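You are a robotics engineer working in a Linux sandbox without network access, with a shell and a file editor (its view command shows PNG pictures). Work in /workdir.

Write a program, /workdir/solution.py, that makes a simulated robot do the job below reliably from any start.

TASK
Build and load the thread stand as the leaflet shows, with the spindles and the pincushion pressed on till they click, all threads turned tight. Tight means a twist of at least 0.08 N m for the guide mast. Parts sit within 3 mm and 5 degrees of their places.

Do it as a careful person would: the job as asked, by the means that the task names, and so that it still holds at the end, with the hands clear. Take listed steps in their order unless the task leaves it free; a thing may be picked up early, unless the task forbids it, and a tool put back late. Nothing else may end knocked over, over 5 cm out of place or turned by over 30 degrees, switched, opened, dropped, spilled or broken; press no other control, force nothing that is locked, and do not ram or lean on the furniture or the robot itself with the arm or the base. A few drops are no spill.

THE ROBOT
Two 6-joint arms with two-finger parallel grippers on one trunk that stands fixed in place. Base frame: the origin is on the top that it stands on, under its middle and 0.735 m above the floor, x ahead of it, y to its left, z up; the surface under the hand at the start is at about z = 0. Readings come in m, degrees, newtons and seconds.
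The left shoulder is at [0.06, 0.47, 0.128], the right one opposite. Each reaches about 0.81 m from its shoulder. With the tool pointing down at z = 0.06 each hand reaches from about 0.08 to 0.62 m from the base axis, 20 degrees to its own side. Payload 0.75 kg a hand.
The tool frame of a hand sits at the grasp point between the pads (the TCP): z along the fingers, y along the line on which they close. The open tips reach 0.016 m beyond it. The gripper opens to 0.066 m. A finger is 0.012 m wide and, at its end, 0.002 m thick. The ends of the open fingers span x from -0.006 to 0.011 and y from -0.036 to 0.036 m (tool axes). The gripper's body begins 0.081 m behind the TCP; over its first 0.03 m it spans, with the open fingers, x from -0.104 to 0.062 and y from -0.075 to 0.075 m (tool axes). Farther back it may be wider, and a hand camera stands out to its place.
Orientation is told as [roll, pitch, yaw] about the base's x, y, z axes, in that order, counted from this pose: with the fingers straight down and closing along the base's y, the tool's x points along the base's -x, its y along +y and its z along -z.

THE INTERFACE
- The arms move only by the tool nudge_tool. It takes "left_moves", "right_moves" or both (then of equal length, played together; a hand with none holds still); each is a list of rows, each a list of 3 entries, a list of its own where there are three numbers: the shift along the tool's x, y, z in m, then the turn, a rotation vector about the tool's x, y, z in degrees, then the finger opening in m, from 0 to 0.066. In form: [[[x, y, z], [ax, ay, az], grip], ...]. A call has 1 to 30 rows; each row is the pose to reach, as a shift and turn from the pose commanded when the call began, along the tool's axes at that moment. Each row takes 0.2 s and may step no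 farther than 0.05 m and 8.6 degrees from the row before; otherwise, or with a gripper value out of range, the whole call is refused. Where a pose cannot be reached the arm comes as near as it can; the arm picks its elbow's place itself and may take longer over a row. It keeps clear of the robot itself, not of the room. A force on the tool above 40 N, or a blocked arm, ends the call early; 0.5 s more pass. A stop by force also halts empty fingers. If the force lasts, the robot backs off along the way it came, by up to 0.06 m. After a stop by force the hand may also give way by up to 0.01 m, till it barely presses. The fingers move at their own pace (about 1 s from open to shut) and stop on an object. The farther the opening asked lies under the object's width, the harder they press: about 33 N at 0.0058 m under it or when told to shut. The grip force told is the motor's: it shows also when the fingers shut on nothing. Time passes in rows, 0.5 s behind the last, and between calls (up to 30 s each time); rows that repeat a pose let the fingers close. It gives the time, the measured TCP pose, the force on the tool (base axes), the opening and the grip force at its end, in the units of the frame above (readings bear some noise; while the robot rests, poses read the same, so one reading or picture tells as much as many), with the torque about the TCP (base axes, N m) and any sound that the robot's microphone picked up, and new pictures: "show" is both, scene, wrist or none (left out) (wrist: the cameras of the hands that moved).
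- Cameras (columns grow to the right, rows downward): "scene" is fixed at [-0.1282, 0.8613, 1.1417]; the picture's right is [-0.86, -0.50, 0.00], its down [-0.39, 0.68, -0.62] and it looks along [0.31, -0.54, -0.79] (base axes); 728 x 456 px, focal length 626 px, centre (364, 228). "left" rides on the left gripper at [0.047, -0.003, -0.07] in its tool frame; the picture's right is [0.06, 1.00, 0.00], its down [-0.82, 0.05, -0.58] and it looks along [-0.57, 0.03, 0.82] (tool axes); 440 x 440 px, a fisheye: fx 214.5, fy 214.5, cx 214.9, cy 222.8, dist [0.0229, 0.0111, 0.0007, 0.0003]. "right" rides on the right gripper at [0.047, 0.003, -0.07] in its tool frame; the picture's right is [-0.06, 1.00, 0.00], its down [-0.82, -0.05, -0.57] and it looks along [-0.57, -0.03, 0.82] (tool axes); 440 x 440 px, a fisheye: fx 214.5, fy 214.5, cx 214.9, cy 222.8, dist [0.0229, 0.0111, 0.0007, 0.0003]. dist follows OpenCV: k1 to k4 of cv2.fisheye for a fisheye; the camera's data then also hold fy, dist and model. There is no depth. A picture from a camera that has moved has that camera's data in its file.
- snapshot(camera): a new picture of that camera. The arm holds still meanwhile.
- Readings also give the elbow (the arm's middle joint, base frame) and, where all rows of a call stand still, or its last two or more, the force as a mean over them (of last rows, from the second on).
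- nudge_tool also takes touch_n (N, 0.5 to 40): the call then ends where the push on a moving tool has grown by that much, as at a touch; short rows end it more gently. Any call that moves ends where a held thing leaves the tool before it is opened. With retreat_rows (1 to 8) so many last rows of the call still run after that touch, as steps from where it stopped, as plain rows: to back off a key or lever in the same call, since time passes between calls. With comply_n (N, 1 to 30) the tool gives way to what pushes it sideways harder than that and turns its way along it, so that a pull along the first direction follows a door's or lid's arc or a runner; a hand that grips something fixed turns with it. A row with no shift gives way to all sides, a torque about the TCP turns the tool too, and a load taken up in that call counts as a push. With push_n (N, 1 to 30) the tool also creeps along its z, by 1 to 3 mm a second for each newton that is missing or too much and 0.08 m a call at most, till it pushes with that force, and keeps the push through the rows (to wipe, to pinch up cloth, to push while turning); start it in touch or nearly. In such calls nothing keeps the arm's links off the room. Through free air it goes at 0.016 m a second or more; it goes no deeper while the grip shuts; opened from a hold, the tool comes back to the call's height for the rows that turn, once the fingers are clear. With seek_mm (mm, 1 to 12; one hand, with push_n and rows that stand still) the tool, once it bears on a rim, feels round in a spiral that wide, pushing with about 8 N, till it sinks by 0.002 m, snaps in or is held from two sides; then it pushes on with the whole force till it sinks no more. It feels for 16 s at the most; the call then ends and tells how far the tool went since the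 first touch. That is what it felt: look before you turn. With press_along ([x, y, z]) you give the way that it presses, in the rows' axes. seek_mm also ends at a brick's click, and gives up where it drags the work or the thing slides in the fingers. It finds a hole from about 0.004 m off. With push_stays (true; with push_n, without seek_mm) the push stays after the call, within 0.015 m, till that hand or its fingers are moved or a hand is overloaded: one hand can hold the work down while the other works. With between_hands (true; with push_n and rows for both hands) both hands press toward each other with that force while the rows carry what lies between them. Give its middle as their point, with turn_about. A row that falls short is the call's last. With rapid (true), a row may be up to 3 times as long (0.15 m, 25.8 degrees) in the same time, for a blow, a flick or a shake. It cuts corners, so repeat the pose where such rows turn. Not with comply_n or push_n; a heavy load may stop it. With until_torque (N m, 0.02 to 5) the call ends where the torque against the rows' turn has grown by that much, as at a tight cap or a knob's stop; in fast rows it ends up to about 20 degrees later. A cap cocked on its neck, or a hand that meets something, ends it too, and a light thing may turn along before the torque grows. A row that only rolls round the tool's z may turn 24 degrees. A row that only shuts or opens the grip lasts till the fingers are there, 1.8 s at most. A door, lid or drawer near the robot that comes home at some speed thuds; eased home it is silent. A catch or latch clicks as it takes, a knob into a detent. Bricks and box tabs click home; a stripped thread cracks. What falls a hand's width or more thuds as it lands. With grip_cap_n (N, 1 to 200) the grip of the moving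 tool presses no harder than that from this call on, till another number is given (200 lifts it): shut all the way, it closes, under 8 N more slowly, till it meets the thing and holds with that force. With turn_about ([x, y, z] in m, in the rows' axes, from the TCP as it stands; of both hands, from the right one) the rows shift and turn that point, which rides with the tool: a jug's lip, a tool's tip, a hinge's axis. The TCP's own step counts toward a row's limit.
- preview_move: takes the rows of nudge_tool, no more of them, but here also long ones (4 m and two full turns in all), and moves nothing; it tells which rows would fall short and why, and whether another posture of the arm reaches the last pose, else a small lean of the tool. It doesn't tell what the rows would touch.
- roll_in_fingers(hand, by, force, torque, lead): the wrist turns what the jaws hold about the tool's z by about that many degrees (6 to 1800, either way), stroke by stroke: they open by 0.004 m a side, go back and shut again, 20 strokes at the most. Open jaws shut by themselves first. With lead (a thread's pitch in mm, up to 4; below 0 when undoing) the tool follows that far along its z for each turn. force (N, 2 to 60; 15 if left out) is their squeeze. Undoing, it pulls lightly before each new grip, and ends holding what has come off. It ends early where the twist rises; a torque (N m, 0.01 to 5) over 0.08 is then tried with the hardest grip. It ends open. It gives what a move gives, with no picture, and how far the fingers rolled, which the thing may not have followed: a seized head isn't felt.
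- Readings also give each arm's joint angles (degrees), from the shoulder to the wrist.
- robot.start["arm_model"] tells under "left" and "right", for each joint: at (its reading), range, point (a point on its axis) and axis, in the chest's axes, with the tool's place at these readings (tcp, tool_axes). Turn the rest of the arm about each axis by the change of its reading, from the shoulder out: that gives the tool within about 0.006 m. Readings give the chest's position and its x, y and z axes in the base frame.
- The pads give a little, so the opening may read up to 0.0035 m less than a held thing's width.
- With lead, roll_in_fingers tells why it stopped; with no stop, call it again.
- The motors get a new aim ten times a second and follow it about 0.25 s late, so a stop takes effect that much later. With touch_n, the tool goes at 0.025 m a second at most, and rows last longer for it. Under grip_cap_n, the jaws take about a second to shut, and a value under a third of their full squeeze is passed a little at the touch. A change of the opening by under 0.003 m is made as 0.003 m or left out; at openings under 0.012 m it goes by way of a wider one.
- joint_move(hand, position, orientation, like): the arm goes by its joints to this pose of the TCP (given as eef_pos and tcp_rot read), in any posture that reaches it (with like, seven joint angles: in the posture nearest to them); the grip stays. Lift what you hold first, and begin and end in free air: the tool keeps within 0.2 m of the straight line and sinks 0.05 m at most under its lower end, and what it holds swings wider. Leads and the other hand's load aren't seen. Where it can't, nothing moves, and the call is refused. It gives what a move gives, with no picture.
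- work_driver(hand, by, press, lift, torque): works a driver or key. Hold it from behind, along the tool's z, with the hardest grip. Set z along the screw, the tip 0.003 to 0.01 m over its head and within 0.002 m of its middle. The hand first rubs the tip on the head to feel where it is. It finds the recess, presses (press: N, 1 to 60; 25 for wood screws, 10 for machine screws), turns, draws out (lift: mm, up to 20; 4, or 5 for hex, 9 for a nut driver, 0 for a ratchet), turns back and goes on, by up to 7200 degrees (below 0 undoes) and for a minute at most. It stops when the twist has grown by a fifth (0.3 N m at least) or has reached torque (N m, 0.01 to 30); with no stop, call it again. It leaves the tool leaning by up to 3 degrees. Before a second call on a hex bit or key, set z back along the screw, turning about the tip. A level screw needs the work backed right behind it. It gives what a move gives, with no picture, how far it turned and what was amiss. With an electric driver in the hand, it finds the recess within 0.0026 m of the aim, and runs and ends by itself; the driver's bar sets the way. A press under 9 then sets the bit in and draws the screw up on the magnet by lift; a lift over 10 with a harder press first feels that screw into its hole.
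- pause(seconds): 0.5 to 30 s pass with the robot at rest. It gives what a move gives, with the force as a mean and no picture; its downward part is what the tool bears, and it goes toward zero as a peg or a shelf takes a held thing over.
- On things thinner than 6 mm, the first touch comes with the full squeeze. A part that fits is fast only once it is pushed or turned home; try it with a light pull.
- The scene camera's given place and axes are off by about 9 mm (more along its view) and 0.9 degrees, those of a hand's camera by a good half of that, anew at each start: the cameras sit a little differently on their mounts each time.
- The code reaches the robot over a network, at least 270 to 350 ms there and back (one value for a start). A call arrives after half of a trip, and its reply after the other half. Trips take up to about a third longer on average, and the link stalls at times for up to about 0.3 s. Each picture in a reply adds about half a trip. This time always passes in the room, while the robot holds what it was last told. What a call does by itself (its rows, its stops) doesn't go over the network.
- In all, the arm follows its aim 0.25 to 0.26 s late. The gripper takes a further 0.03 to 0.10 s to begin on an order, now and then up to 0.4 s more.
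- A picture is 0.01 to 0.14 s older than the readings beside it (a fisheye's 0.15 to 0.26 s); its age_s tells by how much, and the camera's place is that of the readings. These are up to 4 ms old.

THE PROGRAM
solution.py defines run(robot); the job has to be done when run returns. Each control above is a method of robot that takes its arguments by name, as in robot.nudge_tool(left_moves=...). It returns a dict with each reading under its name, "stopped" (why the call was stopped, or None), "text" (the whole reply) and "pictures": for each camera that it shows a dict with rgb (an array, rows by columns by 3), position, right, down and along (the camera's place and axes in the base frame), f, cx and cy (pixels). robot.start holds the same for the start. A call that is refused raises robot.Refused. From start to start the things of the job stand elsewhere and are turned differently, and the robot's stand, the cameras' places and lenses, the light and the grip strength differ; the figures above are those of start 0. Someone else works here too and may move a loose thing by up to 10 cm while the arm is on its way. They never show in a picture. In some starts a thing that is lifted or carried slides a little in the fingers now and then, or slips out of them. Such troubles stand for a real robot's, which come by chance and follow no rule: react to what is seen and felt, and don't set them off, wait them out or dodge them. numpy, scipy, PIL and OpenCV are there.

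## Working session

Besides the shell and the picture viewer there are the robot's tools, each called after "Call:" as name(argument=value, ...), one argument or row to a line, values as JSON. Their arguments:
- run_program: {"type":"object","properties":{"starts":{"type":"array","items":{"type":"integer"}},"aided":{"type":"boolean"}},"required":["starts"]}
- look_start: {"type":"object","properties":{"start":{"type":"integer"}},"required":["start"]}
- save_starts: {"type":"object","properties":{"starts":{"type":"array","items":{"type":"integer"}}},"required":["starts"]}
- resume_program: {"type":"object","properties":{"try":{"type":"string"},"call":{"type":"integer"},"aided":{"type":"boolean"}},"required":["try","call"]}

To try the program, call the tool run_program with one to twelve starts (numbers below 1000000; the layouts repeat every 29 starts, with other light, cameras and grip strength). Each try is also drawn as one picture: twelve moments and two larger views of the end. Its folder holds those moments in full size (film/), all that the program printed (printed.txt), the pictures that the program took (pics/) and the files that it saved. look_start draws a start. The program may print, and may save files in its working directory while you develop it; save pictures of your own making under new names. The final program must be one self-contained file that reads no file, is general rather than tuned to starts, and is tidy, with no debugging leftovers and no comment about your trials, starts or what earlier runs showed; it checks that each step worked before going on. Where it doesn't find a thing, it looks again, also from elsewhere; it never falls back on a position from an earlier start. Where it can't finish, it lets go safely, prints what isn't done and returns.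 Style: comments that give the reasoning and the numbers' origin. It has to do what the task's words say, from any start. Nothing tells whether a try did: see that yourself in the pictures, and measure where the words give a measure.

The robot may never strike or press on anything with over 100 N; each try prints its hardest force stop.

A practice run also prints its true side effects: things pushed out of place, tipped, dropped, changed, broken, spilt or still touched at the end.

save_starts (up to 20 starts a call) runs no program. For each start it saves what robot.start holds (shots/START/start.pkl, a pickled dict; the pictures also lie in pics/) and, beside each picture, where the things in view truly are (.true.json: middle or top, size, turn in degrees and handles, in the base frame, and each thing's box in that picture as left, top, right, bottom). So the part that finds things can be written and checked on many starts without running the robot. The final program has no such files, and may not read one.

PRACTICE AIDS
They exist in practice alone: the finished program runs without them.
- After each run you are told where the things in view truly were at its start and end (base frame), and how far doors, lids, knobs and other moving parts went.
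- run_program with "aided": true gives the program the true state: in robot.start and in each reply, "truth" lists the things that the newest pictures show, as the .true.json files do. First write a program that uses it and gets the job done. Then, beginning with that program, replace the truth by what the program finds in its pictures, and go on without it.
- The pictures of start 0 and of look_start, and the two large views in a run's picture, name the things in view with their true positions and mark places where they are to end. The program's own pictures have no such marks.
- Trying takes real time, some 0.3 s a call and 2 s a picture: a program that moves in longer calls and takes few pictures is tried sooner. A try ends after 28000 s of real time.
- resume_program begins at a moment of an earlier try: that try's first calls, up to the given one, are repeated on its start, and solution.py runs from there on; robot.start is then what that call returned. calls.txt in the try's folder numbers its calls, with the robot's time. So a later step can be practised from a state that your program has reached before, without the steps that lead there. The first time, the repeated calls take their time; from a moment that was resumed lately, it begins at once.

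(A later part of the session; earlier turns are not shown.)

```bash
cd /workdir && cat src/p8_handling.py
```

```text
# ----------------------------------------------------------------------------
# Looking round, taking parts and putting them down.
# ----------------------------------------------------------------------------
# For the left hand, and mirrored for the right: x, y, z in m, yaw and lean in degrees. The
# first looks lie over all that can stand on the table; the resting hand is out of the other's way.
FIRST_LOOK = (0.27, 0.20, 0.22, 0, 25)
SURVEY = [(0.30, 0.10, 0.22, -40, 0), (0.22, 0.10, 0.21, -70, -10), (0.37, 0.12, 0.21, -15, 10),
          (0.38, 0.30, 0.22, 10, 5), (0.43, 0.43, 0.22, 20, 10), (0.28, 0.36, 0.23, -50, -15)]
REST = (0.34, 0.36, 0.26, 0, 0)
# Where to look, one after the other, for a part that the first looks don't show.
SEARCH_POINTS = [np.array([x, y, 0.02]) for x in (0.2, 0.39, 0.58) for y in (-0.45, -0.25, -0.05, 0.15, 0.33, 0.5)]
# The coloured parts come first, as they can then be left out when the pale ones are sought.
PARTS = {RACK: 1, BAR: 1, CONES[0]: 1, CONES[2]: 1, CUSHION: 1, CONES[1]: 1, BOBBINS[0]: 1, BOBBINS[2]: 1,
         BOBBINS[1]: 1, HOLDER: 3, MAST: 2, SPINDLE: 3}


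def posture(hand, x, y, z, yaw, lean):
    return pose((x, SIDE[hand] * y, z), tool_axes(SIDE[hand] * yaw * DEG, lean * DEG))


def play_in_hand(kind):
    """How far a part may sit otherwise in the hand than meant, as a twist about the pads. They fix
    where it is between them, but it can shift along them and swing about the line on which they close."""
    return np.r_[0.0012, 0.0003, 0.0015, 0.4 * DEG, 0.8 * DEG, (0.01 if kind.round else 0.4) * DEG]


def slid(in_hand, twist):
    return pose(PAD) @ from_twist(twist) @ pose(-PAD) @ in_hand


def track(load, view, camera, bumped):
    """Correct the pose of a part in the hand, and tell whether it is recognised. It is taken to have
    moved only if that explains clearly more of its edges. From one camera a slide and a swing can look
    alike; but its weight makes it slide down, and a bump makes it swing."""
    outline, back = any_shade(load.kind.outline), inverse(camera)
    expected = len(edge_profiles(view, back @ load.in_hand, outline, 1)[0])

    def fit_near(start, doubt, handicap):
        factor = np.linalg.cholesky(doubt)
        fit = fit_outlines([(view, outline)], lambda z: [back @ slid(start, factor @ z)], 6)
        return (fit.found[0] / (max(fit.seen[0], 0.7 * expected) + 3) - handicap, slid(start, factor @ fit.z),
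                factor @ np.linalg.inv(fit.weight) @ factor.T)

    play = np.diag(play_in_hand(load.kind)) ** 2
    options = [fit_near(load.in_hand, load.doubt + 0.1**2 * play + np.diag([0, 0, 0, 0, bumped * 0.3 * DEG, 0]) ** 2, 0)]
    if options[0][0] < 0.85:
        down, held_at = unit(-view.tool[2, :3] * [1, 0, 1]), apply(inverse(load.in_hand), PAD)[2]
        lowest_hold, highest_hold = min(held_at, load.kind.grip) - 0.008, 2 * load.kind.middle[2] + 0.005
        aside, sunk = MM * np.mgrid[-4:4.1, round((lowest_hold - held_at) / MM):(highest_hold - held_at) / MM].reshape(2, -1)
        shifts, leads = aside[:, None] * np.cross(EY, down) + sunk[:, None] * down, []
        # In the hand, the pincushion shows only its ball, which looks the same however it has swung.
        for angle in [0] if load.kind is CUSHION else DEG * np.r_[-40:-10:3, -10:10, 10:41:3]:
            swung = slid(load.in_hand, np.r_[0, 0, 0, angle * EY])
            poses = np.tile(swung, (len(shifts), 1, 1))
            poses[:, :3, 3] += shifts
            oddness = (0.02 * np.log1p(abs(angle) / DEG) * (0.7 if bumped else 2) + 15 * abs(aside)
                       + 0.02 * np.log1p(abs(sunk) / MM) * np.where(bumped | (sunk < 0), 2.5, 0.7))
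            merits = rough_merits(view, back @ poses, outline(apply(inverse(swung), camera[:3, 3]))) - 0.7 * oddness
            leads.append((merits.max(), poses[merits.argmax()], oddness[merits.argmax()]))
        options += [fit_near(start, load.doubt + 0.4**2 * play + np.diag([0, 0, 0, 0, DEG, 0]) ** 2, 0.04 + oddness)
                    for _, start, oddness in sorted(leads, key=lambda lead: -lead[0])[:3]]
    merit, where, doubt = max(options, key=lambda option: option[0])
    if DEBUG: DEBUG("note", "in hand", load.kind.name, (to_twist(pose(-PAD) @ where @ inverse(load.in_hand) @ pose(PAD)) * [1e3, 1e3, 1e3, 57, 57, 57]).round(1), "%.2f %.2f" % (options[0][0], merit))
    if merit > 0.42:
        load.in_hand, load.doubt = where, doubt
    return merit > 0.42


class Handler(Rig):
    def __init__(self, robot):
        super().__init__(robot)
        self.scene = Scene(self.calibration)
        self.racked = list(RACK_SLOTS)
        self.lost_at = None  # where the part that went missing last was
        self.eyes = []  # from where the last searching looks were taken
        self.mounted = {}  # by the number of its step, each part that was let go in its place
        self.done = set()  # the steps whose result was heard, felt or seen

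    # Moving.

    def other(self, arm):
        return self.arms["left" if arm.hand == "right" else "right"]

    def check(self, arm, stopped=None):
        """Raise if the last move was stopped, or if the load is no longer between the fingers."""
        if arm.load is not None and arm.width < 0.4 * arm.load.kind.width:
            name, arm.load, self.lost_at = arm.load.kind.name, None, arm.tool[:3, 3]
            raise Trouble(f"the {name} slipped out of the {arm.hand} hand")
        if stopped:
            raise Trouble(f"the {arm.hand} hand was stopped: {stopped}")

    def travel(self, arm, goal):
        things, arm.jitter = self.scene.things + [Thing(HAND, self.other(arm).tool)], np.eye(4)
        self.check(arm, arm.follow(route(self.scene, arm, goal, things) + [goal]))

    def move(self, arm, goal, step):
        self.check(arm, arm.line(goal, step))

    def lift(self, arm, rise):
        self.move(arm, shifted(arm.tool, rise * UP), 0.008)

    def creep_down(self, arm, goal, point, depth, within=0.001, spin=False):
        """Creep till a point of the tool is right over where it is at the goal, and then down through
        there to this depth, or till it meets something. Gives the depth that it got to."""
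        behind, forces, centred = 0.0, [arm.force[2]], False  # behind: by how much it has failed to sink as told
        for count in range(50):
            miss, turned = arm.miss(goal, point), spin * yaw_of(goal @ inverse(arm.tool))
            off = norm(miss[:2]) + 0.11 * abs(turned) + 1e-6  # only the bar can be turned amiss; its holes are 0.11 m out
            centred = centred or behind > 0.001 or miss[2] > -0.0022 and off < within * (1 + count / 20)
            # The vertical force reads steadily to about 1 N as long as the hand keeps sinking. Past
            # the goal, friction on a chamfer may have to be overcome.
            push = 5 if miss[2] > 0.0012 else 2.5
            meets = arm.force[2] > (np.median(forces) + push if behind > 0.001 else max(forces[0], 0) + 12)
            if centred and miss[2] > depth or behind > 0.0035 + 0.001 * push or meets:
                break
            sink = 0.0008 if centred else np.clip(-miss[2] - 0.0016, -0.0008, 0.0013)
            # Farther down, a chamfer may be guiding it, so only a large offset is worked against.
            gain = 0.7 * (1 if not centred or miss[2] < -0.0008 else max(0, 1 - 0.0012 / off))
            forces.append(arm.force[2])
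            self.check(arm, arm.creep(point, np.r_[gain * np.clip(miss[:2], -0.002, 0.002), -sink], gain * turned))
            behind = max(0.0, behind + sink - (arm.miss(goal, point)[2] - miss[2])) * (miss[2] > -0.004)
            if DEBUG: DEBUG("learn", "creep", arm.miss(goal, point) / MM, "behind %.1f" % (behind / MM), centred, arm.force)
        return arm.miss(goal, point)[2]

    def settle(self, arm, goal, point=PAD, depth=-0.0005, within=0.001):
        """Come down to a pose, the last 5 mm by creeping."""
        self.move(arm, arm.poised(goal, point, 0.005), 0.005)
        return self.creep_down(arm, goal, point, depth, within)

    def rest(self, arm):
        goal = posture(arm.hand, *REST)
        if norm(arm.miss(goal)) > 0.04:
            self.travel(arm, goal)

    def use(self, hand):
        self.rest(self.other(self.arms[hand]))
        return self.arms[hand]

    # Looking.

    def loads(self):
        return [Thing(arm.load.kind, arm.tool @ arm.load.in_hand) for arm in self.arms.values() if arm.load]

    def learn(self, view, share=0.5):
        """Let a view improve the calibration by the mat and the plate, or else by one of them.
        Tells whether it shows the plate where that is taken to be."""
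        self.calibration.locate(view)
        clear = masked(view, self.loads() + [thing for thing in self.scene.things if thing.kind not in (PLATE, POST, FOOT)])
        mat, plate = [Mark("mat", mat_outline, clear)], [Mark("plate", plate_outline, clear)]
        fast = [thing for number, thing in self.mounted.items() if number in self.done]
        plate += [Mark("plate", outline, masked(view, self.loads())) for outline in self.scene.landmarks(view.camera[:3, 3], fast)]
        shown = (self.calibration.learn(view, mat + plate, share) or self.calibration.learn(view, plate, 0.7)
                 or self.calibration.learn(view, mat, share))
        self.scene.update()
        eye = apply(inverse(self.scene.plate.pose), view.camera[:3, 3])
        view.faces_plate = sum(mark.view.shows(view.pixels(apply(self.scene.plate.pose, mark.outline(eye)[:, :3]))).sum()
                               for mark in plate) > 30
        view.shows_plate = "plate" in shown
        return view.shows_plate

    def see(self, arm):
        view = self.look(arm.hand)
        self.learn(view)
        arm.jitter = view.jitter
        return view

    def see_point(self, point, earlier=()):
        """A new view of a point by the empty hand that is best placed for it, or None."""
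        eyes = self.eyes[-4:] + [view.camera[:3, 3] for view in earlier]
        options = [(*viewpoint(self.scene, hand, point, eyes), hand) for hand, arm in self.arms.items() if not arm.load]
        cost, tool, hand = min(options, key=lambda option: option[0] + 2 * norm(self.arms[option[2]].tool[:3, 3] - point))
        if not np.isfinite(cost):
            return None
        arm = self.use(hand)
        arm.grip = OPEN
        self.eyes.append((tool @ self.calibration.camera_in_tool(hand))[:3, 3])
        self.travel(arm, tool)
        return self.see(arm)

    def survey(self):
        """Calibrate both arms, and find the mat, the base and the easel."""
        views = []
        self.move(self.arms["right"], posture("right", *REST), 0.04)
        for hand, arm in self.arms.items():
            for yaw in (0, -25, 25):  # the fingers have to stand out against what lies behind them
                self.move(arm, posture(hand, *FIRST_LOOK) @ pose(rotation=about_z(yaw * DEG)), 0.04)
                fingers = []
                for opening in (0.025, 0.045, OPEN):
                    arm.set_grip(opening)
                    fingers.append(self.look(hand))
                if self.calibration.learn_mount(fingers):
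                    break
            views.append(fingers[-1])
            for numbers in SURVEY:
                self.move(arm, posture(hand, *numbers), 0.04)
                views.append(self.look(hand))
            self.move(arm, posture(hand, *REST), 0.04)
        self.orient(views)
        return views

    def orient(self, views):
        """The mat alone gives a rough calibration, good enough to find the base. As one of its edges
        can be mistaken, the filter then starts again with both, till the views agree."""
        calibration, fresh = self.calibration, copy.deepcopy(self.calibration)
        guess = best_rectangle(from_above(views, MAT_TOP, darkness)[0], MAT_HALF, 0.05, DEG * np.arange(-99, -80, 3))
        calibration.doubt("mat", 0.02, 0.03, guess)
        for view in views:
            calibration.learn(view, [Mark("mat", mat_outline, view)], 0.7)
        # The mat is grey, so it tells each camera's colour cast.
        grid = apply(self.scene.mat, np.mgrid[-1:1:20j, -1:1:20j, 0:1].reshape(3, -1).T * np.r_[MAT_HALF, 0])
        for view in views:
            calibration.locate(view)
        for hand, white in self.white.items():
            greys = np.vstack([view.colours(view.pixels(grid))[view.shows(view.pixels(grid))] for view in views if view.hand == hand])
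            white[:] = np.median(greys / (greys.mean(1, keepdims=True) + 1e-3), 0)
        guesses = calibration.state[calibration.FLAT["mat"]], plate_place(views)
        self.scene.things.append(self.scene.plate)
        for attempt in range(4):
            calibration.state, calibration.covariance = fresh.state.copy(), fresh.covariance.copy()
            for name, guess in zip(("mat", "plate"), guesses):
                calibration.doubt(name, 0.012, 0.04, guess)
            for view in views:
                view.jitter = np.eye(4)
            shown = [view.hand for view in views[attempt:] + views[:attempt] if self.learn(view, 0.7)]
            self.note("orient", attempt, shown.count("left"), shown.count("right"))
            if min(shown.count(hand) for hand in SIDE) >= 3:
                break
        else:
            raise Trouble("the views don't agree on where the mat and the base are")
        for view in views:
            calibration.locate(view)
        self.scene.things.append(Thing(EASEL, easel_pose(views, self.scene.mat)))

    def missing(self, kind):
        return PARTS[kind] - len(self.scene.all(kind)) - sum(bool(arm.load and arm.load.kind is kind) for arm in self.arms.values())

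    def take_stock(self, views):
        """Enter the missing parts that the views show; gives places where others may be."""
        hints = []
        for kind in PARTS:
            for merit, where in self.scene.find(kind, views, self.missing(kind)) if self.missing(kind) > 0 else ():
                thing = Thing(kind, where)
                self.note("found", kind.name, thing.middle / MM, "tilt %.0f merit %.2f" % (thing.tilt / DEG, merit))
                if merit < SURE:
                    hints += [thing.middle] * bool(merit > 0.6 * SURE)
                    continue
                self.scene.things.append(thing)
                for post_kind, x in self.racked if kind is RACK else ():
                    self.scene.things.append(Thing(post_kind, None))
                    self.scene.things[-1].carrier, self.scene.things[-1].seat = thing, pose((x, 0, RACK_FLOOR))
                self.scene.update()
        return hints

    def search(self, views=(), near=None):
        """Look round till all parts are known: first near where one was lost, then at what
        might be one, then all over the table, where the least has been seen first."""
        views, points, tried = list(views), list(SEARCH_POINTS), []
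        hints = self.take_stock(views) if views else [] if near is None else [np.r_[near[:2], 0.02]]
        while any(self.missing(kind) > 0 for kind in PARTS) and points:
            hints = [hint for hint in hints if sum(norm(hint - other) < 0.03 for other in tried) < 1]
            if near is None:
                points.sort(key=lambda point: -min([norm((view.camera[:3, 3] - point)[:2]) for view in views], default=0) - point[0] - self.search_bias(point))
            else:
                points.sort(key=lambda point: norm(point - near))
            tried.append(hints[0] if hints and len(tried) < 2 * (len(SEARCH_POINTS) - len(points)) + 3 else points.pop(0))
            view = self.see_point(tried[-1], views)
            if view is not None:
                views.append(view)
                hints = self.take_stock(views)

    def search_bias(self, point):
        """The parts of a kind lie together: the pale ones to the left, the coloured to the right."""
        return 0.5 * any(self.missing(kind) > 0 and (point[1] > 0.1) == (kind in (HOLDER, BAR, RACK)) for kind in PARTS)

    def lose(self, thing, reason):
        """Strike a part from the scene, so that it is looked for again; gives the trouble to raise."""
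        self.scene.forget(thing)
        self.lost_at = thing.middle
        return Trouble(reason)

    def sight(self, arm, thing):
        """Look at a loose part from where the hand is and correct its pose; raise if it is gone."""
        view, anchor = self.see(arm), thing.carrier or thing
        clear = masked(view, self.loads() + [post for post in self.scene.things if post.carrier is anchor])
        views = [clear] if anchor.kind is RACK else views_of(thing.middle, [clear], self.scene.without(thing))
        merit, where = self.scene.identify(anchor.kind, views, anchor.middle[:2], 0.004, yaw_of(anchor.pose), anchor.pose)
        self.note("sight", anchor.kind.name, (apply(where, anchor.kind.middle) - anchor.middle) / MM, "tilt %.0f merit %.2f" % (angle_between(where[:3, 2], UP) / DEG, merit))
        if DEBUG and views: DEBUG("picture", views[0], where, anchor.kind)
        # To be believed at the very place where it is expected, it needn't show so clearly.
        if merit < SURE - 0.1 * (norm(apply(where, anchor.kind.middle) - anchor.middle) < 0.003):
            raise self.lose(anchor, f"the {anchor.kind.name} is no longer where it was")
        anchor.pose = where
        self.scene.update()
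        return view

    def sight_load(self, arm, view, bumped=False):
        """Correct the pose of the part in a hand; tells whether the view shows it."""
        load, view = arm.load, masked(view, [])
        near = apply(load.in_hand, load.kind.points)
        view.cover(apply(view.tool, near[near[:, 2] < PAD[2]]), free=1)  # the fingers lie behind that end
        shown = track(load, view, self.calibration.camera_in_tool(arm.hand), bumped)
        if DEBUG: DEBUG("picture", view, view.tool @ load.in_hand, load.kind)
        return shown

    def inspect(self, arm):
        """Measure how a rod sits in the hand. It is a mirror, so its foot shows only against the white table."""
        self.use(arm.hand)
        for tool in itertools.islice(backdrops(self.scene, arm), 3):
            self.travel(arm, tool)
            if self.sight_load(arm, self.see(arm), bumped=True):
                return
        raise Trouble(f"the {arm.load.kind.name} can't be made out in the {arm.hand} hand")

    def shifted_in_hand(self, arm, view):
        """Whether the top of a rod, which is near the camera and always shows well, has moved in the
        picture. If so, it gives a first idea of how the rod sits now."""
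        load, trial, view = arm.load, copy.copy(arm.load), masked(view, [])
        points = apply(trial.in_hand, trial.kind.points)
        view.cover(apply(view.tool, points[points[:, 2] > 0]))
        view.cover(apply(view.tool, points[points[:, 2] < -0.003]), free=1)
        if not track(trial, view, self.calibration.camera_in_tool(arm.hand), True):
            return True
        tops = [view.pixels(apply(view.tool @ rod.in_hand, 2 * rod.kind.middle)) for rod in (trial, load)]
        self.note("top moved %.1f px" % norm(tops[0] - tops[1]))
        if norm(tops[0] - tops[1]) > 8:
            load.in_hand, load.doubt = trial.in_hand, load.doubt + np.diag(play_in_hand(load.kind)) ** 2
        return norm(tops[0] - tops[1]) > 1.5

    # Taking and putting down.

    def pick(self, move):
        arm, thing, kind = self.use(move.hand), move.thing, move.thing.kind
        tool = pick_station(self.scene, arm.hand, thing, move.hold)[1]
        arm.grip, rise, planned = pick_opening(thing), pick_rise(thing), tool
        self.travel(arm, shifted(tool, rise * UP))
        for last in (False, True):
            self.sight(arm, thing)
            tool = turned_like(kind, thing.pose, move.hold, tool)
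            if norm(tool[:3, 3] - planned[:3, 3]) > 0.012 or norm(to_twist(inverse(tool) @ planned)[3:]) > 12 * DEG:
                self.move(arm, shifted(planned, rise * UP), 0.012)
                raise Trouble(f"the {kind.name} lies otherwise than it seemed")
            self.settle(arm, tool) if last else self.move(arm, shifted(tool, 0.02 * UP), 0.009)
        self.note("pick", kind.name, arm.hand, arm.miss(tool, PAD) / MM, "lean %.0f" % (angle_between(tool[:3, 2], -UP) / DEG))
        if norm(arm.miss(tool, PAD)) < 0.005:
            arm.set_grip(0)
        if not -0.0035 < arm.width - kind.width < 0.004:
            width = arm.width
            self.let_go(arm, pick_opening(thing), rise)
            raise Trouble(f"the fingers met {width / MM:.0f} mm instead of the {kind.name}")
        # The pads have drawn the part to their middle and its axis into their plane.
        in_hand = inverse(arm.tool) @ thing.pose
        grip = apply(in_hand, apply(move.hold, PAD) * UP)
        rotation = turn_onto(in_hand[:3, 2], in_hand[:3, 2] * [1, 0, 1]) @ in_hand[:3, :3]
        if not kind.round:
            rotation = turn_onto(rotation[:, 1], np.sign(rotation[1, 1]) * EY) @ rotation
        thing.in_hand = pose(grip * [1, 0, 1], rotation) @ pose(-apply(move.hold, PAD) * UP)
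        thing.doubt = np.diag(play_in_hand(kind)) ** 2
        if thing.carrier is not None and thing.carrier.kind is RACK:
            self.racked.remove((kind, thing.seat[0, 3]))
        thing.carrier, arm.load = None, thing
        self.scene.forget(thing)
        self.lift(arm, rise)
        foot = thing.in_hand[2, 3]
        (self.shifted_in_hand if kind in RODS else self.sight_load)(arm, self.see(arm))
        if thing.in_hand[2, 3] > foot + 0.008:  # it has slid down in the fingers
            self.lift(arm, thing.in_hand[2, 3] - foot)
        return arm

    def let_go(self, arm, opening, rise):
        """Open the fingers where they are and draw the hand up."""
        arm.bear(0)
        arm.set_grip(opening)
        thing, arm.load = arm.load, None
        if thing is not None:
            thing.pose = arm.tool @ thing.in_hand
            self.scene.things.append(thing)
        self.lift(arm, rise)

    def station(self, arm, goal):
        """The cost and the tool's pose for setting the load down at a goal."""
        raised = goal._replace(where=shifted(goal.where, 0.002 * UP))  # a slide in the fingers may have used up the tips' room
        return place_station(self.scene, arm.hand, arm.load, inverse(arm.load.in_hand), raised)

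    def carry(self, arm, goal):
        """Bring the load over its goal; gives the tool's pose at the goal."""
        cost, tool = self.station(arm, goal)
        if not np.isfinite(cost):
            raise Trouble(f"the {arm.load.kind.name} is held so that it can't be put in its place")
        self.travel(self.use(arm.hand), shifted(tool, goal.rise * UP))
        return tool

    def put_down(self, arm, goal):
        thing = arm.load
        tool = self.carry(arm, goal)
        for last in (False, True):
            self.sight_load(arm, self.see(arm))
            where = self.scene.rested(thing.kind, apply(goal.where, thing.kind.middle)[:2], goal.where[:3, :3])
            tool = turned_like(thing.kind, where, inverse(thing.in_hand), tool)
            self.settle(arm, tool, PAD, 0.006, 0.003) if last else self.move(arm, shifted(tool, 0.02 * UP), 0.009)
        self.note("put down", thing.kind.name, arm.miss(tool) / MM)
        self.let_go(arm, pick_opening(thing), goal.rise)
        thing.pose = self.scene.rested(thing.kind, thing.middle[:2], goal.where[:3, :3])
        self.sight(arm, thing)

    def stow(self, arm):
        """Put down what a hand holds, in the steadiest way that its hold allows."""
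        thing = arm.load
        thing.pose = arm.tool @ thing.in_hand
        for tilt in sorted([0.0, *thing.kind.rests], reverse=thing.kind in RODS):
            goals, costs = free_spots(self.scene, thing, tilt, {arm.hand}, ())
            costs = [cost + self.station(arm, goal)[0] for cost, goal in zip(costs, goals)]
            if np.isfinite(costs).any():
                return self.put_down(arm, goals[np.argmin(costs)])
        raise Trouble(f"the {arm.hand} hand finds no place to put down the {thing.kind.name}")

    def set_aside(self, thing, hand, keep_out=()):
        """Put a part upright, or nearer to that, where this hand can take it well."""
        # One that is upside down is first let go a little short of lying on its side.
        move = NO_MOVE
        for tilt in [0.0] * (thing.tilt < 135 * DEG) + [rest + 17 * DEG for rest in thing.kind.rests[:1] if thing.tilt > 50 * DEG]:
            for hands in ({hand}, set(SIDE)) if move is NO_MOVE else ():
                if move.cost > 5:
                    spots = free_spots(self.scene, thing, tilt, hands, keep_out)
                    move = min(move, best_move(self.scene, thing, *spots), key=lambda move: move.cost)
        if move is NO_MOVE:
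            raise self.lose(thing.carrier or thing, f"no hand can move the {thing.kind.name} as it seems to lie")
        self.note("aside", thing.kind.name, move.hand, thing.middle / MM, move.goal.where[:3, 3] / MM, "%.1f" % move.cost)
        self.put_down(self.pick(move), move.goal)

    def note(self, *words):
        self.robot.note(*words)
```

```bash
cd /workdir && cat src/p4_motion.py src/p5_parts.py; cat build.py; cat ed.py
```

```text
# ----------------------------------------------------------------------------
# Moving the arms. All poses here are true poses; the calibration turns them
# into joint readings, and a model of the soft servos turns those into commands.
# ----------------------------------------------------------------------------
OPEN = 0.066
PAD = np.array([0.003, 0.0, 0.011])  # where the pads hold: in their middle, 5 mm from their ends
TIPS = np.array([0.003, 0.0, 0.016])
# Friction leaves a soft joint up to PLAY short of its aim in the way that it last moved.
PLAY = DEG * np.array([0.09, 0.68, 0.22, 0.04, 0.06, 0.02])
# The servos' stiffness in N m per radian, from how far the joints give when the tool pushes.
STIFFNESS = np.array([43, 265, 227, 10, 37, 10])
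MAX_ROWS = 30
# A row may step 0.05 m and 8.6 degrees; taking up the play needs the rest.
ROW_SHIFT, ROW_TURN = 0.028, 4.8 * DEG


class Arm:
    def __init__(self, rig, hand):
        self.rig, self.hand = rig, hand
        self.slack = np.zeros(6)  # how much of the play each command has taken up
        self.aim = self.sent = None  # the joints last aimed at, and the pose sent for them
        self.jitter = np.eye(4)  # by how much the latest picture put the tool off the calibration's model
        self.grip = OPEN
        self.load = None

    @property
    def joints(self):
        return joints_for(self.hand, tool_reading(self.rig.reply, self.hand))

    @property
    def tool(self):
        return self.rig.calibration.tool(self.hand, self.joints) @ self.jitter

    def joints_at(self, tool):
        return self.rig.calibration.joints(self.hand, tool @ inverse(self.jitter))

    @property
    def width(self):
        return self.rig.reply[self.hand + "_width"]

    @property
    def force(self):
        return np.array(self.rig.reply[self.hand + "_ft_force"])

    def command(self, joints, slack):
        """The pose to ask for, for the joints to come to rest so. The arm's weight pulls the
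        shoulder down by about 2.2 degrees for each m of reach, and the elbow by 0.4."""
        reach = norm((apply(forward(self.hand, joints), -0.1 * UP) - SHOULDER[self.hand])[:2])
        return forward(self.hand, joints - DEG * np.array([0, 2.2 * reach, 0.4, 0, 0, 0]) + slack)

    def anchor(self):
        """Take it that nothing pushes on the arm: what is left of the last aim is then an
        error of the model, and the next rows make up for it."""
        self.aim = self.joints
        self.sent = self.command(self.aim, self.slack)

    def _row(self, origin):
        self.sent = self.command(self.aim, self.slack)
        twist = to_twist(inverse(origin) @ self.sent)
        return [list(twist[:3]), list(twist[3:] / DEG), self.grip]

    def rows(self, path):
        """A row for each pose, with the friction's play taken up."""
        self.anchor()
        origin, rows = self.sent, []
        for tool in path:
            aim = self.joints_at(tool)
            change, self.aim = wrap(aim - self.aim), aim
            # The play is taken up faster than the joint moves, but not at once.
            self.slack = np.clip(self.slack + 6 * change, -PLAY, PLAY)
            rows.append(self._row(origin))
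        return rows

    def bear(self, force, point=PAD):
        """Aim the joints so that a point of the tool pushes straight down with this force. A plain
        move down would also push it outward, as the soft joints give way unevenly."""
        if self.sent is None:
            self.anchor()
        joints, origin, rows = self.joints, self.sent, []
        heights = [apply(forward(self.hand, joints + 1e-4 * e), point)[2] for e in [*np.eye(6), np.zeros(6)]]
        give = -force * (heights[:6] - heights[6]) / 1e-4 / STIFFNESS
        first, last = np.r_[self.aim, self.slack], np.r_[joints + give, np.clip(give, -PLAY, PLAY)]
        for both in np.linspace(first, last, 3 + int(abs(last - first).max() / DEG))[1:]:
            self.aim, self.slack = both[:6], both[6:]
            rows.append(self._row(origin))
        return self.nudge(rows[:MAX_ROWS])

    def nudge(self, rows, **options):
        reply = self.rig.call("nudge_tool", **{self.hand + "_moves": rows}, **options)
        if reply["stopped"]:
            self.sent = None
        return reply

    def follow(self, path, **options):
        return self.rig.follow({self.hand: path}, **options)

    def line(self, goal, step=0.02, **options):
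        """Move straight to a pose, step m a row, and ease in over the last rows."""
        path = between(self.tool, goal, min(step, ROW_SHIFT), ROW_TURN)
        before = path[-2] if len(path) > 1 else self.tool
        return self.follow(path[:-1] + between(before, goal, step / 2.5, ROW_TURN / 2.5), **options)

    def fine_turns(self, tool, point, shift, spin=0.0):
        """The turns of the last four joints that shift a point of the tool and spin it about the
        vertical. The first two have too much play for fine moves; the price is a slight tilt."""
        joints = self.joints_at(tool)
        here, *near = (forward(self.hand, joints + 1e-4 * e) for e in [np.zeros(6), *np.eye(6)[2:]])
        effects = [np.r_[apply(there, point) - apply(here, point), yaw_of(there @ inverse(here))] for there in near]
        return np.r_[0, 0, 1e-4 * np.linalg.solve(np.transpose(effects), np.r_[shift, spin])]

    def poised(self, tool, point, height):
        """The pose from which creeping down by this height ends in the given one."""
        joints = self.joints_at(tool) + self.fine_turns(tool, point, height * UP)
        return self.rig.calibration.tool(self.hand, joints) @ self.jitter

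    def creep(self, point, shift, spin=0.0):
        """A step of a millimetre or so. Any longer move ends about a millimetre off, at random."""
        if self.sent is None:
            self.anchor()
        turns = self.fine_turns(self.tool, point, shift, spin)
        self.aim, self.slack = self.aim + turns, np.clip(self.slack + 4 * turns, -PLAY, PLAY) * [0, 0, 1, 1, 1, 1]
        return self.nudge([self._row(self.sent)])["stopped"]

    def miss(self, goal, point=(0, 0, 0)):
        """From where a point of the tool is to where it would be at the goal."""
        return apply(goal, point) - apply(self.tool, point)

    def hold_still(self, rows=1, **options):
        return self.nudge([[[0, 0, 0], [0, 0, 0], self.grip]] * rows, **options)

    def roll(self, angle, sink=0.0, step=23 * DEG, **options):
        """Turn the last joint alone, clockwise as the camera looks, and sink along its axis."""
        count = int(np.ceil(abs(angle) / step)) or 1
        self.sent = None
        return self.nudge([[[0, 0, sink * part], [0, 0, angle / DEG * part], self.grip]
                           for part in np.arange(1, count + 1) / count], **options)

    def roll_to(self, end):
        """The roll that brings the last joint to this angle from its middle."""
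        return end + SIDE[self.hand] * self.joints[5]

    def set_grip(self, opening, **options):
        self.grip = float(np.clip(opening, 0, OPEN))
        return self.hold_still(**options)


class Rig:
    """The robot, its calibration and its latest readings."""

    def __init__(self, robot):
        self.robot, self.reply = robot, dict(robot.start)
        self.calibration = Calibration(robot.start)
        self.arms = {hand: Arm(self, hand) for hand in SIDE}
        self.white = {hand: np.ones(3) for hand in SIDE}  # what grey looks like to each camera

    def call(self, name, **arguments):
        try:
            reply = getattr(self.robot, name)(**arguments)
        except self.robot.Refused as refusal:
            raise Trouble(f"the robot refused a move: {refusal}") from refusal
        self.reply.update(reply)
        return reply

    def follow(self, paths, **options):
        """Move one hand or both along poses; gives the reason if the robot stopped on the way."""
        for first in range(0, min(map(len, paths.values())), MAX_ROWS):
            moves = {hand + "_moves": self.arms[hand].rows(path[first:first + MAX_ROWS])
                     for hand, path in paths.items()}
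            stopped = self.call("nudge_tool", **moves, **options)["stopped"]
            if stopped:
                for hand in paths:
                    self.arms[hand].sent = None
                return stopped
        return None

    def look(self, hand):
        picture = self.robot.snapshot(camera=hand)["pictures"][hand]
        view = View(hand, picture, self.arms[hand].width, self.calibration.mount[hand])
        view.white = self.white[hand]
        self.calibration.locate(view)
        return view




# ----------------------------------------------------------------------------
# The parts: their looks, their bulk and where to grip them. Sizes are in mm,
# measured in rectified pictures; a part's origin is the middle of its foot.
# ----------------------------------------------------------------------------
class Solid:
    """An upright cylinder (one half-width) or a box (two) between two heights, in mm."""

    def __init__(self, half, bottom, top, x=0, y=0):
        self.centre = MM * np.array([x, y, (bottom + top) / 2])
        self.half = MM * np.r_[half, (top - bottom) / 2]

    def distance(self, points):
        local = points - self.centre
        if len(self.half) == 2:
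            local = np.stack([np.hypot(local[..., 0], local[..., 1]), local[..., 2]], -1)
        beyond = abs(local) - self.half
        return np.sqrt((np.maximum(beyond, 0) ** 2).sum(-1)) + np.minimum(beyond.max(-1), 0)

    def points(self, spacing):
        """Points on the surface, at most this far apart."""
        ticks = [np.linspace(-h, h, int(np.ceil(2 * h / spacing)) + 1) for h in self.half]
        if len(self.half) == 2:
            count = max(8, int(2 * np.pi * self.half[0] / spacing))
            return np.vstack([ring_edge(self.centre + z * UP, self.half[0], DARKER, count)[:, :3]
                              for z in ticks[1]])
        grid = np.array(list(itertools.product(*ticks)))
        return self.centre + grid[(abs(grid) > self.half - 1e-9).any(1)]


# tone: (red - green) + i (blue - yellow) over the brightness, and how far its hue varies.
# look: the weights of red, green and blue whose sum rises from this colour to grey.
Colour = namedtuple("Colour", "tone spread look")
BLUE = Colour(-0.12 + 0.88j, 16 * DEG, (0.7, 0.35, -0.85, 0))
BEIGE = Colour(0.07 - 0.22j, 25 * DEG, (-0.9, 0, 0.9, 0))
PINK = Colour(0.9 - 0.03j, 14 * DEG, (-0.45, 0.8, -0.2, 0))
RED = Colour(1.12 - 0.5j, 11 * DEG, (-0.8, 0.2, 0.6, 0))
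WOOD = Colour(0.22 - 0.40j, 25 * DEG, (-0.8, 0, 0.8, 0))
THREADS = {"blue": BLUE, "beige": BEIGE, "pink": PINK}  # the leaflet's order, toward the peg


class Kind:
    """grip: the height at which the pads hold it; width: what the opening then reads;
    rests: the tilts in degrees, other than upright, at which it can lie; round: whether
    it is the same from all sides."""

    def __init__(self, name, outline, solids, colours=(), grip=0, width=0, rests=()):
        self.name, self.outline, self.solids, self.colours = name, outline, solids, colours
        self.grip, self.width, self.rests = MM * grip, MM * width, DEG * np.array(rests)
        self.points = np.vstack([solid.points(0.008) for solid in solids])
        self.middle = self.points[:, 2].max() / 2 * UP
        self.radius = np.hypot(*self.points[:, :2].T).max()
        self.round = all(len(solid.half) == 2 for solid in solids)
        # For colours to be looked up, a round part needs points on its end faces too.
        inner = [self.points * [part, part, 1] for part in ((1, 0.65) if self.round else (1,))]
        self.skin = np.vstack([points[abs(self.distance(points)) < MM] for points in inner])

    def distance(self, points):
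        return np.min([solid.distance(points) for solid in self.solids], 0)


def block(half, height, holes=()):
    """The outline of a wooden block with holes (x, radius) along its middle."""
    rings = [ring_edge(MM * np.array([x, 0, height]), MM * radius, DARKER, int(3 * radius)) for x, radius in holes]
    return lambda eye: np.vstack([slab_edges(eye, MM * np.array(half), 0, MM * height,
                                             WOOD.look, WOOD.look, 0.005), *rings])


def cone(colour):
    """The outline of a cone of thread on its white flange, and of the white tube that stands out of it."""
    thread = Round([(22, 5), (17.9, 61), (9.8, 64.5)], colour.look, [(25, 0.5, BRIGHTER)])
    tube = Round([(9.8, 64.5), (9.8, 69.7)], -np.array(colour.look), [(7.35, 69.7, DARKER)], spacing=2)
    foot = Round([(25, 0), (25, 4)], BRIGHTER, [(13, 0, DARKER)])

    def outline(eye):
        edges = np.vstack([thread.outline(eye), tube.outline(eye)])
        if eye[2] > 0.03:
            return edges
        # One that has fallen over shows its foot instead, and the flange and the thread hide what is behind them.
        over_flange = edges[:, :3] + (eye - edges[:, :3]) * (edges[:, 2] / (edges[:, 2] - min(eye[2], -MM)))[:, None]
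        shown = (np.hypot(*over_flange[:, :2].T) > 0.025) | (eye[2] > 0)
        return np.vstack([edges[shown & (edges[:, 2] > MM) & ~thread.hides(edges[:, :3], eye)], foot.outline(eye)])

    return outline


MAST = Kind("mast",
            Round([(6.9, 0), (6.9, 134.6), (5.5, 136), (3.9, 136), (3.9, 147.8), (2.4, 149.3)], ANY_SHADE,
                  [(5.5, 136, ANY_SHADE), (2.4, 149.3, ANY_SHADE)], spacing=1.3).outline,
            [Solid(7, 0, 136), Solid(3.9, 136, 149)], (), 82, 12.5, [90])
SPINDLE = Kind("spindle",
               Round([(3.8, 0), (3.8, 89), (2.8, 90)], ANY_SHADE, [(2.8, 90, ANY_SHADE)], spacing=0.8).outline,
               [Solid(3.8, 0, 90)], (), 38, 6.6, [90])
RODS = (MAST, SPINDLE)
HOLDER = Kind("cone holder",
              Round([(18, 0), (18, 3.5), (11.8, 3.5), (8.3, 29.8)], BRIGHTER,
                    [(4.4, 29.8, DARKER), (8.3, 29.8, ANY_SHADE)], spacing=2).outline,
              [Solid(18, 0, 4), Solid(11.5, 4, 16), Solid(10, 16, 30)], (), 18, 19.5, [107, 180])
CUSHION = Kind("pincushion",
               Round([(15.1, 0), (15.1, 10), (14, 10)]
                     + [(16.5 * np.cos(angle), 16.5 + 12 * np.sin(angle)) for angle in np.linspace(-0.3, 1.4, 7)],
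                     RED.look, [(4, 0, DARKER), (15.1, 0, WOOD.look)]).outline,
               [Solid(15.1, 0, 11), Solid(16.5, 11, 23), Solid(11, 23, 28)], (WOOD, RED), 17, 32, [83, 180])
CONES = [Kind(name + " cone", cone(colour),
              [Solid(25, 0, 5), Solid(22, 5, 35), Solid(20, 35, 63), Solid(10, 63, 70)],
              (colour,), 45, 36, [97]) for name, colour in THREADS.items()]
BOBBINS = [Kind(name + " bobbin", Round([(12.6, 0), (12.6, 11)], colour.look, [(2.9, 11, DARKER)]).outline,
                [Solid(12.6, 0, 11)], (colour,), 8, 24.1, [90]) for name, colour in THREADS.items()]
BAR = Kind("guide bar", block((122, 10), 9, [(-110, 4.6), (-68, 2.3), (0, 2.3), (68, 2.3), (110, 4.6)]), [Solid((122, 10), 0, 9)], (WOOD,), 6.5, 19)
RACK = Kind("rack", block((114, 30), 24), [Solid((114, 30), 0, 24)], (WOOD,))
RACK_SLOTS = [(MAST, -0.09), (SPINDLE, -0.045), (SPINDLE, 0.0), (SPINDLE, 0.045), (MAST, 0.09)]
RACK_FLOOR = 0.004  # the height at which the masts and spindles stand in the rack
PLATE = Kind("base", plate_outline,
             [Solid(PLATE_HALF / MM, 0, 14), Solid(4, 14, 23, *PEG[:2] / MM),
              *[Solid(3, 14, 23, *stud[:2] / MM) for stud in STUDS],
              *[Solid(2.5, 14, 30, *pin[:2] / MM) for pin in PINS]])
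# The leaflet's easel, from the middle of its foot up its slope, and the robot's own post and feet.
EASEL = Kind("easel", None, [Solid((215, 15), -10, 305, 0, 15)])
POST = Kind("post", None, [Solid(54, 0, 50), Solid(48, 50, 75), Solid(36, 75, 125), Solid((60, 22), 125, 450, -40)])
FOOT = Kind("arm's foot", None, [Solid(112, 0, 50)])
# The hand in the tool's frame, from the task's figures and pictures of one hand by the other:
# the fingers' rail, the motor, the fisheye, the second camera, the wrist and, roughly, the fingers.
HAND = Kind("hand", None, [Solid((22, 76), -108, -72), Solid((32, 30), -200, -108, -3), Solid((20, 11), -93, -70, 42),
                           Solid((35, 23), -135, -82, -70), Solid((45, 45), -230, -135), Solid((25, 45), -72, 16)])


class Thing:
    def __init__(self, kind, where):
        self.kind, self.pose = kind, where
        self.carrier = self.seat = None  # the plate or the rack, and its pose on that
        self.in_hand = self.doubt = None  # while it is held: its pose in the tool's frame, and the covariance

    @property
    def middle(self):
        return apply(self.pose, self.kind.middle)

    @property
    def points(self):
        return apply(self.pose, self.kind.points)

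    @property
    def tilt(self):
        return angle_between(self.pose[:3, 2], UP)

    def distance(self, points):
        return self.kind.distance(apply(inverse(self.pose), points))
"""src/p*.py -> one file without the practice hooks"""
import glob,re,sys,ast
text=''.join(open(f).read() for f in sorted(glob.glob('/workdir/src/p*.py')))
text=re.sub(r'\n    def note\(self, \*words\):\n.*\n','',text)
lines=[l for l in text.split('\n') if not re.match(r'\s*(if DEBUG\b|self\.note\(|DEBUG = None)',l)]
text='\n'.join(lines)
assert 'DEBUG' not in text and 'note(' not in text
tree=ast.parse(text)
out=sys.argv[1] if len(sys.argv)>1 else '/workdir/final.py'
open(out,'w').write(text)
# names that are defined but never used, locals that are never read, long lines
loads={n.id for n in ast.walk(tree) if isinstance(n,ast.Name) and isinstance(n.ctx,ast.Load)}|{n.attr for n in ast.walk(tree) if isinstance(n,ast.Attribute) and isinstance(n.ctx,ast.Load)}
defs={n.name for n in ast.walk(tree) if isinstance(n,(ast.FunctionDef,ast.ClassDef))}|{n.id for n in ast.walk(tree) if isinstance(n,ast.Name) and isinstance(n.ctx,ast.Store)}|{n.attr for n in ast.walk(tree) if isinstance(n,ast.Attribute) and isinstance(n.ctx,ast.Store)}|{(a.asname or a.name) for n in ast.walk(tree) if isinstance(n,(ast.Import,ast.ImportFrom)) for a in n.names}
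print('unused:',sorted(defs-loads-{'run','_','__init__'}))
for f in ast.walk(tree):
    if isinstance(f,ast.FunctionDef):
        N=[n for n in ast.walk(f) if isinstance(n,ast.Name)]
        u=({n.id for n in N if isinstance(n.ctx,ast.Store)}|{a.arg for a in f.args.args})-{n.id for n in N if isinstance(n.ctx,ast.Load)}-{'_','self'}
        if u: print('  unread in',f.name,u)
print(len(lines),'lines;',sum(len(l)>120 for l in lines),'over 120')
def sub(p,a,b,c=None):
    p='/workdir/src/'+[f for f in __import__('os').listdir('/workdir/src') if f.startswith(p+'_')][0]; s=open(p).read()
    if c is None: assert a in s,(p,a); s=s.replace(a,b)
    else: i=s.index(a); j=s.index(b,i) if b else len(s); s=s[:i]+c+s[j:]
    open(p,'w').write(s)
```

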